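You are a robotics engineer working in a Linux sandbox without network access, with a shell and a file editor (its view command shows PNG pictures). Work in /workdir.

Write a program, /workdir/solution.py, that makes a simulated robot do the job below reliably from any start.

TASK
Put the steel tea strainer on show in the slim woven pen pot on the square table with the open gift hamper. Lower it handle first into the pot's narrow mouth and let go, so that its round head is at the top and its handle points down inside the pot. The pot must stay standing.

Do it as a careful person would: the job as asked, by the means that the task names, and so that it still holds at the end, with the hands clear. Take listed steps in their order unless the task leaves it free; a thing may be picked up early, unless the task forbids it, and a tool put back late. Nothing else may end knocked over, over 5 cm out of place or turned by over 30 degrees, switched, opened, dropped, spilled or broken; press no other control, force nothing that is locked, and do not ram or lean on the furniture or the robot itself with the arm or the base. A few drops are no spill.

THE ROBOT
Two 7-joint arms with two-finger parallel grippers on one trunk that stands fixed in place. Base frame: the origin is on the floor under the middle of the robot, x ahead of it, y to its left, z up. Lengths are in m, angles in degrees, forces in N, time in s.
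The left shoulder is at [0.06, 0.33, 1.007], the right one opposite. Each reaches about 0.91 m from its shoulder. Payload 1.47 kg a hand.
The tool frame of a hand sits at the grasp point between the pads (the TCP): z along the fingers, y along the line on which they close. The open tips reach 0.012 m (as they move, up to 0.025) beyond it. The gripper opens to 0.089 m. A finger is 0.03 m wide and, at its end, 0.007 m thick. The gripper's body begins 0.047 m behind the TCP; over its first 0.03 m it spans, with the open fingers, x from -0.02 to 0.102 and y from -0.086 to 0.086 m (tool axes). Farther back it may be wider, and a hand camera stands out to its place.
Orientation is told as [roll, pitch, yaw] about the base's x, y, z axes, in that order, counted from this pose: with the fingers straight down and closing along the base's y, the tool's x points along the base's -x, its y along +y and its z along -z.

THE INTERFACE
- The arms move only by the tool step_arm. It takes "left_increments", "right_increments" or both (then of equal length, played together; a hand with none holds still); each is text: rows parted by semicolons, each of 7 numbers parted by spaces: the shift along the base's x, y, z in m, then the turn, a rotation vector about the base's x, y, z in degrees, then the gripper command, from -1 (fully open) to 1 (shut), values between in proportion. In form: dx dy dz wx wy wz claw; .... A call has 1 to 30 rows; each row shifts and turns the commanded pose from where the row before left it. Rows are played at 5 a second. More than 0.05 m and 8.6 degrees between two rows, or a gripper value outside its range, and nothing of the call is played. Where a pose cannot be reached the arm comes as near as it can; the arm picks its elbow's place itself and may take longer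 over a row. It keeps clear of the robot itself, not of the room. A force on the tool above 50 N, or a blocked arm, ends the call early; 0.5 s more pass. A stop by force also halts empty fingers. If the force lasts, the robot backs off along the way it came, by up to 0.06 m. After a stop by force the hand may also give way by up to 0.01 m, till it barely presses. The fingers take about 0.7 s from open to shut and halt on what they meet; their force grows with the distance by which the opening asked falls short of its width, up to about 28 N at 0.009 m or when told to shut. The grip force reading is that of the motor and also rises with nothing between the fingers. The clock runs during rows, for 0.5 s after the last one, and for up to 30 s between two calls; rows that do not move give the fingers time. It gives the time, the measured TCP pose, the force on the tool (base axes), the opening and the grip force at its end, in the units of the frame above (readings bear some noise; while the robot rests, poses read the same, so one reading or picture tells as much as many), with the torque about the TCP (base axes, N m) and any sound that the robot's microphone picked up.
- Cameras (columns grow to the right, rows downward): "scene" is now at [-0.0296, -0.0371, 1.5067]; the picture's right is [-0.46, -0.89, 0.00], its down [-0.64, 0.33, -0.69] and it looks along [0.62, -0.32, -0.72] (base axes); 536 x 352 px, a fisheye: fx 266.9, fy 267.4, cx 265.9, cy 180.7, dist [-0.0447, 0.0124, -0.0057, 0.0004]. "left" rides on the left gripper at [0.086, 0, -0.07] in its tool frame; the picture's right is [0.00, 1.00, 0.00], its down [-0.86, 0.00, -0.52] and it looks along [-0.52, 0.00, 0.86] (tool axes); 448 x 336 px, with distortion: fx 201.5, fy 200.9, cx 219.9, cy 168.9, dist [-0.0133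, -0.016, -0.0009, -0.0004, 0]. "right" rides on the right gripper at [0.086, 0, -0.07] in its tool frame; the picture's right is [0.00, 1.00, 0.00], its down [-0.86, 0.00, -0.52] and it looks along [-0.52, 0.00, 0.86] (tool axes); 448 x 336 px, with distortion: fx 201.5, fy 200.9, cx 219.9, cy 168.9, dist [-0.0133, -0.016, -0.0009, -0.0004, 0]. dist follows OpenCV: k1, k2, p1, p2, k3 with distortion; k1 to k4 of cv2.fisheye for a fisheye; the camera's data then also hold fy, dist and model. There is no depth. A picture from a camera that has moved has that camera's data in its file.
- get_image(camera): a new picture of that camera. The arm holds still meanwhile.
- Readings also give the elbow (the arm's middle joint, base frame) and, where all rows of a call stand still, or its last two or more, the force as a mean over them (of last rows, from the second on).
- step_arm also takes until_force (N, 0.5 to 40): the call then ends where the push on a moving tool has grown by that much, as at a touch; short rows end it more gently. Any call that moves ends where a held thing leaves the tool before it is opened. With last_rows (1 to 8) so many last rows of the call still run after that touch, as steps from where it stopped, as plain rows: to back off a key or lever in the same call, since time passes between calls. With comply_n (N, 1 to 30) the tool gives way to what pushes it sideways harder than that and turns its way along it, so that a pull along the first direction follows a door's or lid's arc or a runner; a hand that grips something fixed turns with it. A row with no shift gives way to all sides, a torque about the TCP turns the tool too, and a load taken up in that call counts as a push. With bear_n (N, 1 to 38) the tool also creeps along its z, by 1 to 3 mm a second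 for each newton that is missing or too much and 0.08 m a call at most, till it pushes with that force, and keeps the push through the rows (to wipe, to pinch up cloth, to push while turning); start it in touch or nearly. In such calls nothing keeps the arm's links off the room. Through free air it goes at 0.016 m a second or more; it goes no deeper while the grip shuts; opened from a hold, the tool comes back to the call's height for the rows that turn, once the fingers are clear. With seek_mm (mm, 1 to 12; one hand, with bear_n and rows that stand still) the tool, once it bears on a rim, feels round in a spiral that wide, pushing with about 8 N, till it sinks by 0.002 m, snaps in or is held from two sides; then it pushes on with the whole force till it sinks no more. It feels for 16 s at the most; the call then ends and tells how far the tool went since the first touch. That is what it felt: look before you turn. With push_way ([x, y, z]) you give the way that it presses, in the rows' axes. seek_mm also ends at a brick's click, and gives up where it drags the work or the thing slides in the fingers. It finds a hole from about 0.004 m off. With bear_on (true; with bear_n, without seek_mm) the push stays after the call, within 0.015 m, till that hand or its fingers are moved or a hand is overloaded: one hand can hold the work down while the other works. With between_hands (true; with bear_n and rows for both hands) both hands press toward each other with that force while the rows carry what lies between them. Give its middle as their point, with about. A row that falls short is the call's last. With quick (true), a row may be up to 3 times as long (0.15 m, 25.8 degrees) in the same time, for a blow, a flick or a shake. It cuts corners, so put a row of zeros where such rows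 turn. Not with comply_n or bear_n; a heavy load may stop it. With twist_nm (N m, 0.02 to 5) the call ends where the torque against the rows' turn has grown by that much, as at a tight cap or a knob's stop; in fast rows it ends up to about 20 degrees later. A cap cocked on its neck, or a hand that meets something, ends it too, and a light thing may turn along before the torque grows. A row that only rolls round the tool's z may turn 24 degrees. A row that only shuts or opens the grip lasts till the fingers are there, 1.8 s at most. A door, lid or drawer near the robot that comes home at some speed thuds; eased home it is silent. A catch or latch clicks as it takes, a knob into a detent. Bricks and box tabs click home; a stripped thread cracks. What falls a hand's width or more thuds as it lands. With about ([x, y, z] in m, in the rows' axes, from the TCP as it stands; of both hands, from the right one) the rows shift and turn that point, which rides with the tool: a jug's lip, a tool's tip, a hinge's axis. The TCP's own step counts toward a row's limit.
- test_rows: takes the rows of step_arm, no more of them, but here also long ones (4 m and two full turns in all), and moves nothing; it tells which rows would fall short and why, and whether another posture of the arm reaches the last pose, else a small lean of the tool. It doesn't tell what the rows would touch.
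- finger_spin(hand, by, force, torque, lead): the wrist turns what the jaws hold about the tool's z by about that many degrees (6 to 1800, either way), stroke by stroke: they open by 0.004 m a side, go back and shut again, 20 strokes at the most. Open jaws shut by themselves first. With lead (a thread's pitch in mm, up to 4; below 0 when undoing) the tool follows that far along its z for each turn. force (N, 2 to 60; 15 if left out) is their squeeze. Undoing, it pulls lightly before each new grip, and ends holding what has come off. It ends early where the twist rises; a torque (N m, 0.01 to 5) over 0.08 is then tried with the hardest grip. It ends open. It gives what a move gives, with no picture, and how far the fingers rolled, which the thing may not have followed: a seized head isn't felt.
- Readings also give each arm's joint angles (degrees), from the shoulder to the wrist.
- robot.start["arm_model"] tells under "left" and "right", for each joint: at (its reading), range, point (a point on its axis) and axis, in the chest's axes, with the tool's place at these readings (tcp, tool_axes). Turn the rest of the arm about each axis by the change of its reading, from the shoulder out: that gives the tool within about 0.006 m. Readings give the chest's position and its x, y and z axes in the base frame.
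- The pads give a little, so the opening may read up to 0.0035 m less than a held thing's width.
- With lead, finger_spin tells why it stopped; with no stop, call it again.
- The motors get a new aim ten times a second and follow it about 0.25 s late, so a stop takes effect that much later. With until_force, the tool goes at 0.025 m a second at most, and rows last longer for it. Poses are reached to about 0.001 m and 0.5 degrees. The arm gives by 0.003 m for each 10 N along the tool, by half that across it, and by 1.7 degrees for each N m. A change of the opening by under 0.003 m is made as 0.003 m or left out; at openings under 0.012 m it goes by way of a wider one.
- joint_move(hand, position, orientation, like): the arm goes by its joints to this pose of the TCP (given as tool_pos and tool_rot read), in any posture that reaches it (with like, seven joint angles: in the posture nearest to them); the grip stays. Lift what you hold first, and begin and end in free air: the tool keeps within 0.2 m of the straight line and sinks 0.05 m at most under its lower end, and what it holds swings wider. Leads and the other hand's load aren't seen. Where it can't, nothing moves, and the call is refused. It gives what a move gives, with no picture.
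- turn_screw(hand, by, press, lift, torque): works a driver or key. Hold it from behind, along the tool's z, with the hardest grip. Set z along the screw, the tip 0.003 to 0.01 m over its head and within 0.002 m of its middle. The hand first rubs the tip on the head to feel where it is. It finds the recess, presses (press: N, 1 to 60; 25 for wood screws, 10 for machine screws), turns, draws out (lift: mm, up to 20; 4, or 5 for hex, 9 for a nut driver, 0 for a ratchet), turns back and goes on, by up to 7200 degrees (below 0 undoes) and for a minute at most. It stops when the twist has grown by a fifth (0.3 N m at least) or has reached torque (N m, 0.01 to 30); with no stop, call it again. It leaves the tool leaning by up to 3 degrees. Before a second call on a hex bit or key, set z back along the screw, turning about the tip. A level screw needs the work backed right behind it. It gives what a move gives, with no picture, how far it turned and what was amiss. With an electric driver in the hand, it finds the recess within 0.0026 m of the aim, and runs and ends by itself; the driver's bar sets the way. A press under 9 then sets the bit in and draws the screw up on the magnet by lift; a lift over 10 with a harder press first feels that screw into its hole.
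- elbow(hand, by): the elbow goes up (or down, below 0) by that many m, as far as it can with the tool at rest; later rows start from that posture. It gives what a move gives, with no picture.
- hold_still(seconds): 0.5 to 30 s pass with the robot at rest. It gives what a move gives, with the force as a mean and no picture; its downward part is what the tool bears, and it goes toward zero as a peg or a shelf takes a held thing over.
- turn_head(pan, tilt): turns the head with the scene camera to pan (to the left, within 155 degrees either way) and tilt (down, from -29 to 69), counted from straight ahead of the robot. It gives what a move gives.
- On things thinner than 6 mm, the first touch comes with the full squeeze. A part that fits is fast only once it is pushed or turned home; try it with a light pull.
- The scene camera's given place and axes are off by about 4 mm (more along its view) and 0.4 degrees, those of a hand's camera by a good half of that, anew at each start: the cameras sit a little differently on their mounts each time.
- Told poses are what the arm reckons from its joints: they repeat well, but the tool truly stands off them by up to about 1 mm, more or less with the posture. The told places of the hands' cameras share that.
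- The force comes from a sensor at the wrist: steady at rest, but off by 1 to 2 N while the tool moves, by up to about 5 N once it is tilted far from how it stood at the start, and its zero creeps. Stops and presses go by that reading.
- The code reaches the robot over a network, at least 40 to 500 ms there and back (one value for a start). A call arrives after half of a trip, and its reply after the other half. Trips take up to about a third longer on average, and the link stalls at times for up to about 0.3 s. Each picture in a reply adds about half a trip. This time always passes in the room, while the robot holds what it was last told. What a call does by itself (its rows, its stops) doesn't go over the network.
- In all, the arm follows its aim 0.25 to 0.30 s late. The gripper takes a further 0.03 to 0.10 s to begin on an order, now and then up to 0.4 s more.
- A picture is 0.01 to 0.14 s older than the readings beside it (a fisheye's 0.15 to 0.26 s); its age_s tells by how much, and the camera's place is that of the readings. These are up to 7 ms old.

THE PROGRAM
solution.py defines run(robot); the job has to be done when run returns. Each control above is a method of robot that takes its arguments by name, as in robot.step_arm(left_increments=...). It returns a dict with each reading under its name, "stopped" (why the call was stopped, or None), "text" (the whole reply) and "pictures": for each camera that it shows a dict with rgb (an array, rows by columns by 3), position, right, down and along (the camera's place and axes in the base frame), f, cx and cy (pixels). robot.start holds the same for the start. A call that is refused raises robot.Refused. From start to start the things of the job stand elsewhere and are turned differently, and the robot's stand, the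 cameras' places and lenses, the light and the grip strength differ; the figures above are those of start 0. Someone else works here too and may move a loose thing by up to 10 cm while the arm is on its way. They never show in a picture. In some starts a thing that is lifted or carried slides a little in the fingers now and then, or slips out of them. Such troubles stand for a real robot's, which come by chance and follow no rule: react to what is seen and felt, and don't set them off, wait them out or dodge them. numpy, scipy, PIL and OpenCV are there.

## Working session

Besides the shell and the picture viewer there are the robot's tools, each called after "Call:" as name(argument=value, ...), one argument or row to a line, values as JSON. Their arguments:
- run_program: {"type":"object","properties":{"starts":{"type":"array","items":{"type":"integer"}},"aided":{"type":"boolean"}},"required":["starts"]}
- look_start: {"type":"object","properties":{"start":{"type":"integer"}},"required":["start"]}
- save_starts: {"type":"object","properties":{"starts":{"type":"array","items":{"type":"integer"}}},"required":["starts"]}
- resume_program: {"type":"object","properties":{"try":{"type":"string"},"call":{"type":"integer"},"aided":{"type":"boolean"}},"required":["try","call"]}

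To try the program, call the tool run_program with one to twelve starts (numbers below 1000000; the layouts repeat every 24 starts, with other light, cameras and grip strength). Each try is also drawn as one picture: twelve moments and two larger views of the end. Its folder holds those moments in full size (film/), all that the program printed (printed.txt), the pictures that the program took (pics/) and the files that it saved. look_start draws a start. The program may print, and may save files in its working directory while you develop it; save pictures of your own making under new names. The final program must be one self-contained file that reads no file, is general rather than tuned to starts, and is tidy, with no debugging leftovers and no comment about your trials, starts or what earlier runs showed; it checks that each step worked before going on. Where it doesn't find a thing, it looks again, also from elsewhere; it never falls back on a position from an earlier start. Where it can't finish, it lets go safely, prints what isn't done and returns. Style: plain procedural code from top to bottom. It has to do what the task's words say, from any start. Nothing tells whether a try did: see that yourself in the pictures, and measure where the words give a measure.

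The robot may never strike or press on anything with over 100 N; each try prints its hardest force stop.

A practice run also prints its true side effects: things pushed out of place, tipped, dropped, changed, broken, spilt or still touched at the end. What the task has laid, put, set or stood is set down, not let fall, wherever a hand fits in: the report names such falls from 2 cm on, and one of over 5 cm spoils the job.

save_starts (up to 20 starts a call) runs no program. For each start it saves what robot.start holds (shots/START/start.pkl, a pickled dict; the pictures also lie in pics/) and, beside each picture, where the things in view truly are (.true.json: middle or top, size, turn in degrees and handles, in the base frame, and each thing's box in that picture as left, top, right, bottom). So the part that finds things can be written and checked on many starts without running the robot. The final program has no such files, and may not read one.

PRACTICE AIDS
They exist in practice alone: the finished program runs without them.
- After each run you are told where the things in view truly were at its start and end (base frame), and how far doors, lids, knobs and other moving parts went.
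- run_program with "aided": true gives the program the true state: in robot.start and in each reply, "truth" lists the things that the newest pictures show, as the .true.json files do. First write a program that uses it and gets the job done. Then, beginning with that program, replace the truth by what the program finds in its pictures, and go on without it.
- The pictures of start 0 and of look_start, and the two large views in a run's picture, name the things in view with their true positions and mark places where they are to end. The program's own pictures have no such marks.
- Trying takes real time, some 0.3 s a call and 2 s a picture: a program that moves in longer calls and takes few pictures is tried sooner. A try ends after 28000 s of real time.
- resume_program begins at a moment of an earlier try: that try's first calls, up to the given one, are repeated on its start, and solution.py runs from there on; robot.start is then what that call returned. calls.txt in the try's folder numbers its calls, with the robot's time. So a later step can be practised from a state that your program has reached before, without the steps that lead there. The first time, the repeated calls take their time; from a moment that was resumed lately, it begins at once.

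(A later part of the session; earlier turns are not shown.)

```bash
cd /workdir && cat solution.py | sed -n 381,730p
```

```text
def survey(robot):
    """Find the lying strainer and the pot's mouth, from more places if the first ones don't do."""
    for hand in jaws:
        take_posture(robot, hand, [lookout(hand)])
        if jaws[hand] < OPEN:
            set_jaws(robot, hand, OPEN)
    level = turned('y', -RESTING_SLOPE)
    for places in ([(0, 0), (0, 0.07), (0.07, 0.03)], [(0.1, -0.05), (0.1, 0.1), (0.03, -0.05)],
                   [(-0.05, 0.15), (0.05, 0.2), (-0.05, 0.05)]):
        views = []
        for place in places:
            for hand in jaws:
                move(robot, hand, lookout(hand, *place))
                views.append(look(robot, hand))
        mouth_match, mouth = search(views, like_mouth, [0.72, 0, 0.76], [0.35, 0.5, 0.1])
        bowl_match, bowl = search(views, like_bowl, [0.72, 0, mouth[2] - BOWL_BELOW_MOUTH], [0.35, 0.5, 0.001])
        guesses = [pose(bowl) @ turned('ZY', yaw, RESTING_SLOPE) for yaw in range(0, 360, 20)]
        strainer = fit(views, views, guesses, [0.003, 0.003, 0.004, 0, 0, 8], level, rounds=5)
        strainer = fit(views, views, [strainer], [0.004, 0.004, 0.005, 0, 0, 4], level)
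        head, handle = match(views, views, strainer)
        if mouth_match > 0.24 and bowl_match > 0.35 and head > 0.3 and handle > 0.1:
            return strainer, mouth
    raise Setback('the strainer or the pot is not to be seen')


def pick_route(strainer):
    """The left hand's way to the handle: three places to look from, then in low from the side."""
    across = azimuth_of(strainer[:3, 0]) - 90
    spot = (strainer @ [HANDLE_GRIP, 0, 0, 1])[:3]
    steep, slanted = (facing(spot, heading(across, dip), heading(across + 90)) for dip in (55, 40))
    grasp = facing((strainer @ [HANDLE_GRIP, 0, 0.013, 1])[:3], heading(across, 32), strainer[:3, 0])
    short, beside = (pose(-distance * heading(across)) @ grasp for distance in (0.03, 0.018))
    return [backed(steep, 0.15), backed(slanted, 0.085), raised(short, 0.01), beside, grasp]


def handle_hold():
    """How the strainer lies in the left hand once the pads have turned its handle flat."""
    return facing([0, 0, 0.011], np.array([0, 1, 0]), [1, 0, 0.17]) @ pose([-HANDLE_GRIP, 0, 0])


def rim_pinch(strainer):
    """The left hand's pose with one finger in the bowl and the other outside it."""
    across = azimuth_of(strainer[:3, 0]) - 90
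    return backed(facing((strainer @ [0, 0.033, 0, 1])[:3], heading(across, 58), strainer[:3, 0]), 0.011)


def ring_grasp(strainer, dip=33):
    """The right hand's pose across the ring, from behind the bowl and with the handle hanging free."""
    along, out = strainer[:3, 0], strainer[:3, 2]
    fingers = along * np.sin(np.radians(dip)) + out * np.cos(np.radians(dip))
    return backed(facing(strainer[:3, 3], fingers, -along), 0.006)


def ring_hold():
    """How the strainer is meant to sit in the right hand."""
    return np.linalg.inv(ring_grasp(np.eye(4)))


def upright(position, azimuth):
    return facing(position, heading(azimuth), -UP)


def meeting_place(strainer):
    """Where the strainer changes hands: upright over its own place, as far as the right arm reaches."""
    meeting = upright(strainer[:3, 3] + 0.2 * UP, 45)
    for _ in range(15):
        if within_reach('right', ring_grasp(meeting), 0.03):
            break
        meeting = backed(meeting, 0.01)
    return meeting


def watch_pose(mouth):
    """Where the left hand's camera sees the pot's mouth and the space above it."""
    return facing(mouth - 0.19 * heading(-43) + 0.15 * UP, heading(-55, 20), heading(35))


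def pot_side(mouth):
    """The azimuth from which the right hand comes to the pot."""
    shoulder = arm_at(now['arm_model']['right'], np.zeros(7))[2][0]
    return azimuth_of(mouth - shoulder)


def waiting_place(mouth):
    """Where the strainer hangs short of the pot, so that both cameras see the mouth."""
    side = pot_side(mouth)
    return upright(mouth - 0.12 * heading(side) + (HANDLE_END + 0.075) * UP, side + 30)


def prepare(robot, strainer, mouth, meeting):
    """Give both arms a posture from which they can go through the whole job."""
    route, offer = pick_route(strainer), meeting @ np.linalg.inv(handle_hold())
    route += [raised(route[-1], 0.06), offer, backed(offer, 0.08), raised(backed(offer, 0.08), 0.08)]
    take_posture(robot, 'left', [lookout('left')] + route + [watch_pose(mouth)])
    over = upright(mouth, pot_side(mouth))
    stations = [meeting, raised(meeting, 0.1), waiting_place(mouth), raised(over, 0.17), raised(over, 0.02)]
    route = [backed(ring_grasp(meeting, 15), 0.09)] + [ring_grasp(station) for station in stations]
    take_posture(robot, 'right', [lookout('right')] + route)


def close_in(robot, strainer, stops):
    """Take the left hand through the first stops of its way, making sure that the strainer still lies there."""
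    level, close_views = turned('y', -RESTING_SLOPE), []
    for stop in range(stops):
        if stop == 2:
            set_jaws(robot, 'left', 0.03)
        move(robot, 'left', pick_route(strainer)[stop])
        close, far = look(robot, 'left'), look(robot, 'right')
        fresh = fit([far], [close], [strainer], [0.004, 0.004, 0.002, 0, 0, 2], level)
        if match([far], [], fresh)[0] < 0.3 or not near(fresh, strainer, 0.018, 10):
            raise Setback('the strainer is not where it was')
        close_views.append(close)
        strainer = fit(close_views[:2] + [far], close_views, [fresh], [0.003, 0.003, 0.003, 0, 0, 2], level)
    return strainer


def draw_closer(robot, strainer):
    """Pinch the rim with the left hand and bring the strainer so near that its handle can be taken."""
    pinch, grasp = rim_pinch(strainer), pick_route(strainer)[-1]
    take_posture(robot, 'left', [lookout('left')] + pick_route(strainer)[:2] + [backed(pinch, 0.04), pinch])
    pulls = [pose(distance * strainer[:3, 1]) for distance in (0.02, 0.03, 0.04, 0.05, 0.06)]
    pull = next((pull for pull in pulls if within_reach('left', pull @ grasp, 0.03)), pulls[-1])
    pinch = rim_pinch(close_in(robot, strainer, 2))
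    set_jaws(robot, 'left', 0.03)
    move(robot, 'left', backed(pinch, 0.04))
    if not move(robot, 'left', pinch, touch=4):
        raise Setback('the left hand does not get to the rim')
    set_jaws(robot, 'left', 0)
    check_hold('left')
    for goal in (raised(pinch, 0.007), pull @ raised(pinch, 0.007), pull @ pinch):
        move(robot, 'left', goal, touch=4)
    set_jaws(robot, 'left', 0.03)
    withdraw(robot)


def pick_up(robot, strainer):
    """Feel for the ground beside the handle, slide the lower finger under it, grip and lift."""
    beside, grasp = pick_route(close_in(robot, strainer, 3))[3:]
    move(robot, 'left', raised(beside, 0.006))
    if move(robot, 'left', raised(beside, -0.016), touch=2.5):
        raise Setback('the left hand feels no ground beside the handle')
    ground = tool('left')[2, 3] - beside[2, 3]
    move(robot, 'left', raised(beside, ground + 0.003))
    move(robot, 'left', raised(grasp, ground + 0.001), touch=4)
    set_jaws(robot, 'left', 0)
    check_hold('left')
    grips['left'] = handle_hold()
    move(robot, 'left', raised(tool('left'), 0.06))


def measure_offer(heads, handles, guesses, spread):
    """Update how the strainer lies in the left hand, in which it may have slid or swung."""
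    hold = fit(heads, handles, guesses, spread, pose([HANDLE_GRIP, 0, 0]))
    if match(heads[-1:], [], hold)[0] < 0.35:
        raise Setback('the strainer is not to be seen in the left hand')
    grips['left'] = hold


def hand_over(robot, meeting):
    """Hold the strainer upright with the left hand and take it by the ring with the right."""
    offer = meeting @ np.linalg.inv(handle_hold())
    move(robot, 'left', backed(offer, 0.025))
    move(robot, 'right', backed(ring_grasp(meeting, 15), 0.09))
    first, first_pose = look(robot, 'right'), tool('left')
    move(robot, 'left', offer)
    views = moved_between(first, first_pose, look(robot, 'right'), tool('left'), hidden=0.095)
    grip = pose([HANDLE_GRIP, 0, 0])
    guesses = [handle_hold() @ grip @ turned('z', swing) @ np.linalg.inv(grip) for swing in range(-75, 76, 10)]
    measure_offer(views, views, guesses, [0.006, 0.006, 0.002, 0, 0, 7])
    lean = gap(tool('left') @ grips['left'], meeting)[1] @ meeting[:3, 2]
    if abs(lean) > 70:
        raise Setback('the strainer has swung round in the left hand')
    if abs(lean) > 12:
        move(robot, 'left', meeting @ turned('z', -0.6 * lean) @ np.linalg.inv(grips['left']))
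    for distance in (0.06, 0.03, 0):
        goal = backed(ring_grasp(tool('left') @ grips['left']), distance)
        if not move(robot, 'right', goal, touch=5 if distance < 0.05 else None):
            raise Setback('the right hand met something on its way to the ring')
        view = carried(look(robot, 'right'), tool('left'))
        measure_offer([view], [], [grips['left']], [0.002, 0.002, 0.001, 0, 0, 0])
    move(robot, 'right', ring_grasp(tool('left') @ grips['left']), touch=5)
    set_jaws(robot, 'right', 0)
    check_hold('right')
    grips['right'] = ring_hold()
    set_jaws(robot, 'left', 0.04)
    move(robot, 'left', backed(tool('left'), 0.08))
    move(robot, 'right', raised(tool('right'), 0.1))


def carry(robot, strainer, touch=None):
    """Bring the strainer to this pose with the right hand."""
    return move(robot, 'right', strainer @ np.linalg.inv(grips['right']), touch)


def find_pot(robot, mouth):
    """Carry the strainer up to the pot and set the left hand to watch: the mouth and the left's view."""
    carry(robot, waiting_place(mouth))
    move(robot, 'left', raised(tool('left'), max(0, mouth[2] + 0.16 - tool('left')[2, 3])))
    jaws['left'] = OPEN
    for height in (0, 0.02, 0.06):
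        move(robot, 'left', raised(watch_pose(mouth), height))
        views = [look(robot, 'right'), look(robot, 'left')]
        mouth_match, found = search(views, like_mouth, mouth, [0.17, 0.17, 0.012], 0.003)
        if mouth_match > 0.25:
            if np.linalg.norm(found[:2] - mouth[:2]) < 0.025:
                return found, views[-1]
            mouth = np.r_[found[:2], mouth[2]]
            carry(robot, waiting_place(mouth))
    raise Setback('the pot is not to be seen')


def watch(robot, mouth, first):
    """A new picture from the left hand, in which the pot has to stand as in the first."""
    view = look(robot, 'left')
    if not unmoved(view, first, mouth):
        raise Setback('the pot is not where it was')
    return view


def measure_hold(side_views, guesses, spread, least):
    """Update how the strainer sits in the right hand, from the left camera's views of the handle."""
    hold = fit([], side_views, guesses, spread)
    if min(match([], [view], hold)[1] for view in side_views) < least:
        raise Setback('the handle is not to be seen below the right hand')
    if not near(hold, ring_hold(), 0.02, 30):
        raise Setback('the strainer sits askew in the right hand')
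    grips['right'] = hold


def lower_into_pot(robot, mouth, first):
    """Guide the handle's tip through the mouth, lower it to the pot's floor and open the hand."""
    over, first_pose = upright(mouth, pot_side(mouth)), tool('right')
    carry(robot, raised(over, HANDLE_END + 0.05))
    views = moved_between(first, first_pose, watch(robot, mouth, first), tool('right'))
    guesses = [ring_hold() @ turned('yz', pitch, roll) for pitch in range(-32, 33, 6) for roll in (-4, 4)]
    measure_hold(views, guesses, [0.002, 0.001, 0.003, 3, 3, 3], least=0.25)
    for tip_height in (0.03, 0.012, -0.015):
        if not carry(robot, raised(over, HANDLE_END + tip_height), touch=3):
            raise Setback('the handle met something at the mouth')
        views[1] = carried(changes(watch(robot, mouth, first), first), tool('right'))
        measure_hold(views, [grips['right']], [0.001, 0.001, 0.002, 2, 1, 1], least=0.08)
        tip = tool('right') @ grips['right'] @ [HANDLE_END, 0, 0, 1]
        if tip_height < 0.02 and np.linalg.norm(tip[:2] - mouth[:2]) > 0.016:
            raise Setback('the handle is not over the middle of the mouth')
    standing = raised(over, HANDLE_END - POT_DEPTH)
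    carry(robot, raised(standing, -0.018), touch=2.5)
    if not near(tool('right') @ grips['right'], standing, 0.022, 5):
        raise Setback('the handle does not go down into the pot')
    roll = abs(tool('right')[2, 1])  # the lower finger of a rolled hand sinks toward the rim as it opens
    move(robot, 'right', raised(tool('right'), 0.004 + 0.02 * roll))
    set_jaws(robot, 'right', 0.085)


def stands_in_pot(robot, mouth):
    """With the right hand open and drawn back, whether the cameras show the head on top of the pot."""
    set_jaws(robot, 'right', 0.085)
    standing = upright(mouth + (HANDLE_END - POT_DEPTH) * UP, pot_side(mouth))
    for distance in (0.1, 0.04):
        move(robot, 'right', raised(backed(tool('right'), distance), 0.02))
        views = [look(robot, hand) for hand in jaws]
        strainer = fit(views, [], [standing], [0.004, 0.008, 0.008, 20, 8, 8], pose([HANDLE_END, 0, 0]), rounds=10)
        if match(views, [], strainer)[0] > 0.47:
            return True
    return False


def withdraw(robot):
    """Bring both hands up and clear, an empty one backing out first."""
    for hand in sorted(jaws, key=holds):
        if not holds(hand):
            set_jaws(robot, hand, max(jaws[hand], 0.03 if hand == 'left' else 0.085))
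            if tool(hand)[2, 3] < CLEAR_HEIGHT - 0.05:
                move(robot, hand, backed(tool(hand), 0.07), touch=15)
        move(robot, hand, raised(tool(hand), max(0, CLEAR_HEIGHT - 0.04 - tool(hand)[2, 3])), touch=15)


def put_back(robot, strainer, meeting):
    """Lay a held strainer down where it was found; the right hand first gives it back to the left."""
    if holds('right') and not holds('left'):
        offer = meeting @ np.linalg.inv(handle_hold())
        jaws['left'] = 0.05
        move(robot, 'left', backed(offer, 0.08))
        carry(robot, raised(meeting, 0.1))
        carry(robot, meeting)
        move(robot, 'left', offer, touch=5)
        set_jaws(robot, 'left', 0)
        check_hold('left')
    if holds('right'):
        set_jaws(robot, 'right', 0.085)
        move(robot, 'right', backed(tool('right'), 0.12))
    if holds('left'):
        short, _, grasp = pick_route(strainer)[2:]
        move(robot, 'left', raised(grasp, 0.08))
        move(robot, 'left', grasp, touch=3)
        set_jaws(robot, 'left', 0.03)
        move(robot, 'left', pose(short[:3, 3] - grasp[:3, 3]) @ tool('left'))
    withdraw(robot)


def give_up(robot, strainer, meeting):
    """Lay the strainer down if a hand still holds it, and tell what is not done."""
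    for _ in range(3):
        try:
            withdraw(robot)
            put_back(robot, strainer, meeting)
            break
        except Setback as setback:
            print('Setback:', setback)
    print('Not done: the strainer has not been seen standing in the pen pot.')
    if holds('left') or holds('right'):
        print('It could not be laid down safely either and is still held.')


def run(robot):
    now.update(robot.start)
    strainer = mouth = meeting = None
    for attempt in range(ATTEMPTS):
        try:
            if attempt:
                withdraw(robot)
            if attempt and attempt % TRIES_PER_GRIP == 0:
                put_back(robot, strainer, meeting)
            if not holds('left') and not holds('right'):
                strainer, mouth = survey(robot)
                if not within_reach('left', pick_route(strainer)[-1], 0.015):
                    draw_closer(robot, strainer)
                    strainer, mouth = survey(robot)
                meeting = meeting_place(strainer)
                prepare(robot, strainer, mouth, meeting)
                pick_up(robot, strainer)
            if not holds('right'):
                hand_over(robot, meeting)
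            mouth, view = find_pot(robot, mouth)
            try:
                lower_into_pot(robot, mouth, view)
            except Setback:
                if holds('right'):  # a strainer that has slipped out may well have landed in the pot
                    raise
            if not stands_in_pot(robot, mouth):
                raise Setback('the strainer is not to be seen in the pot')
            withdraw(robot)
            print('The strainer stands in the pen pot.')
            return
        except Setback as setback:
            print('Setback:', setback)
    give_up(robot, strainer, meeting)
```

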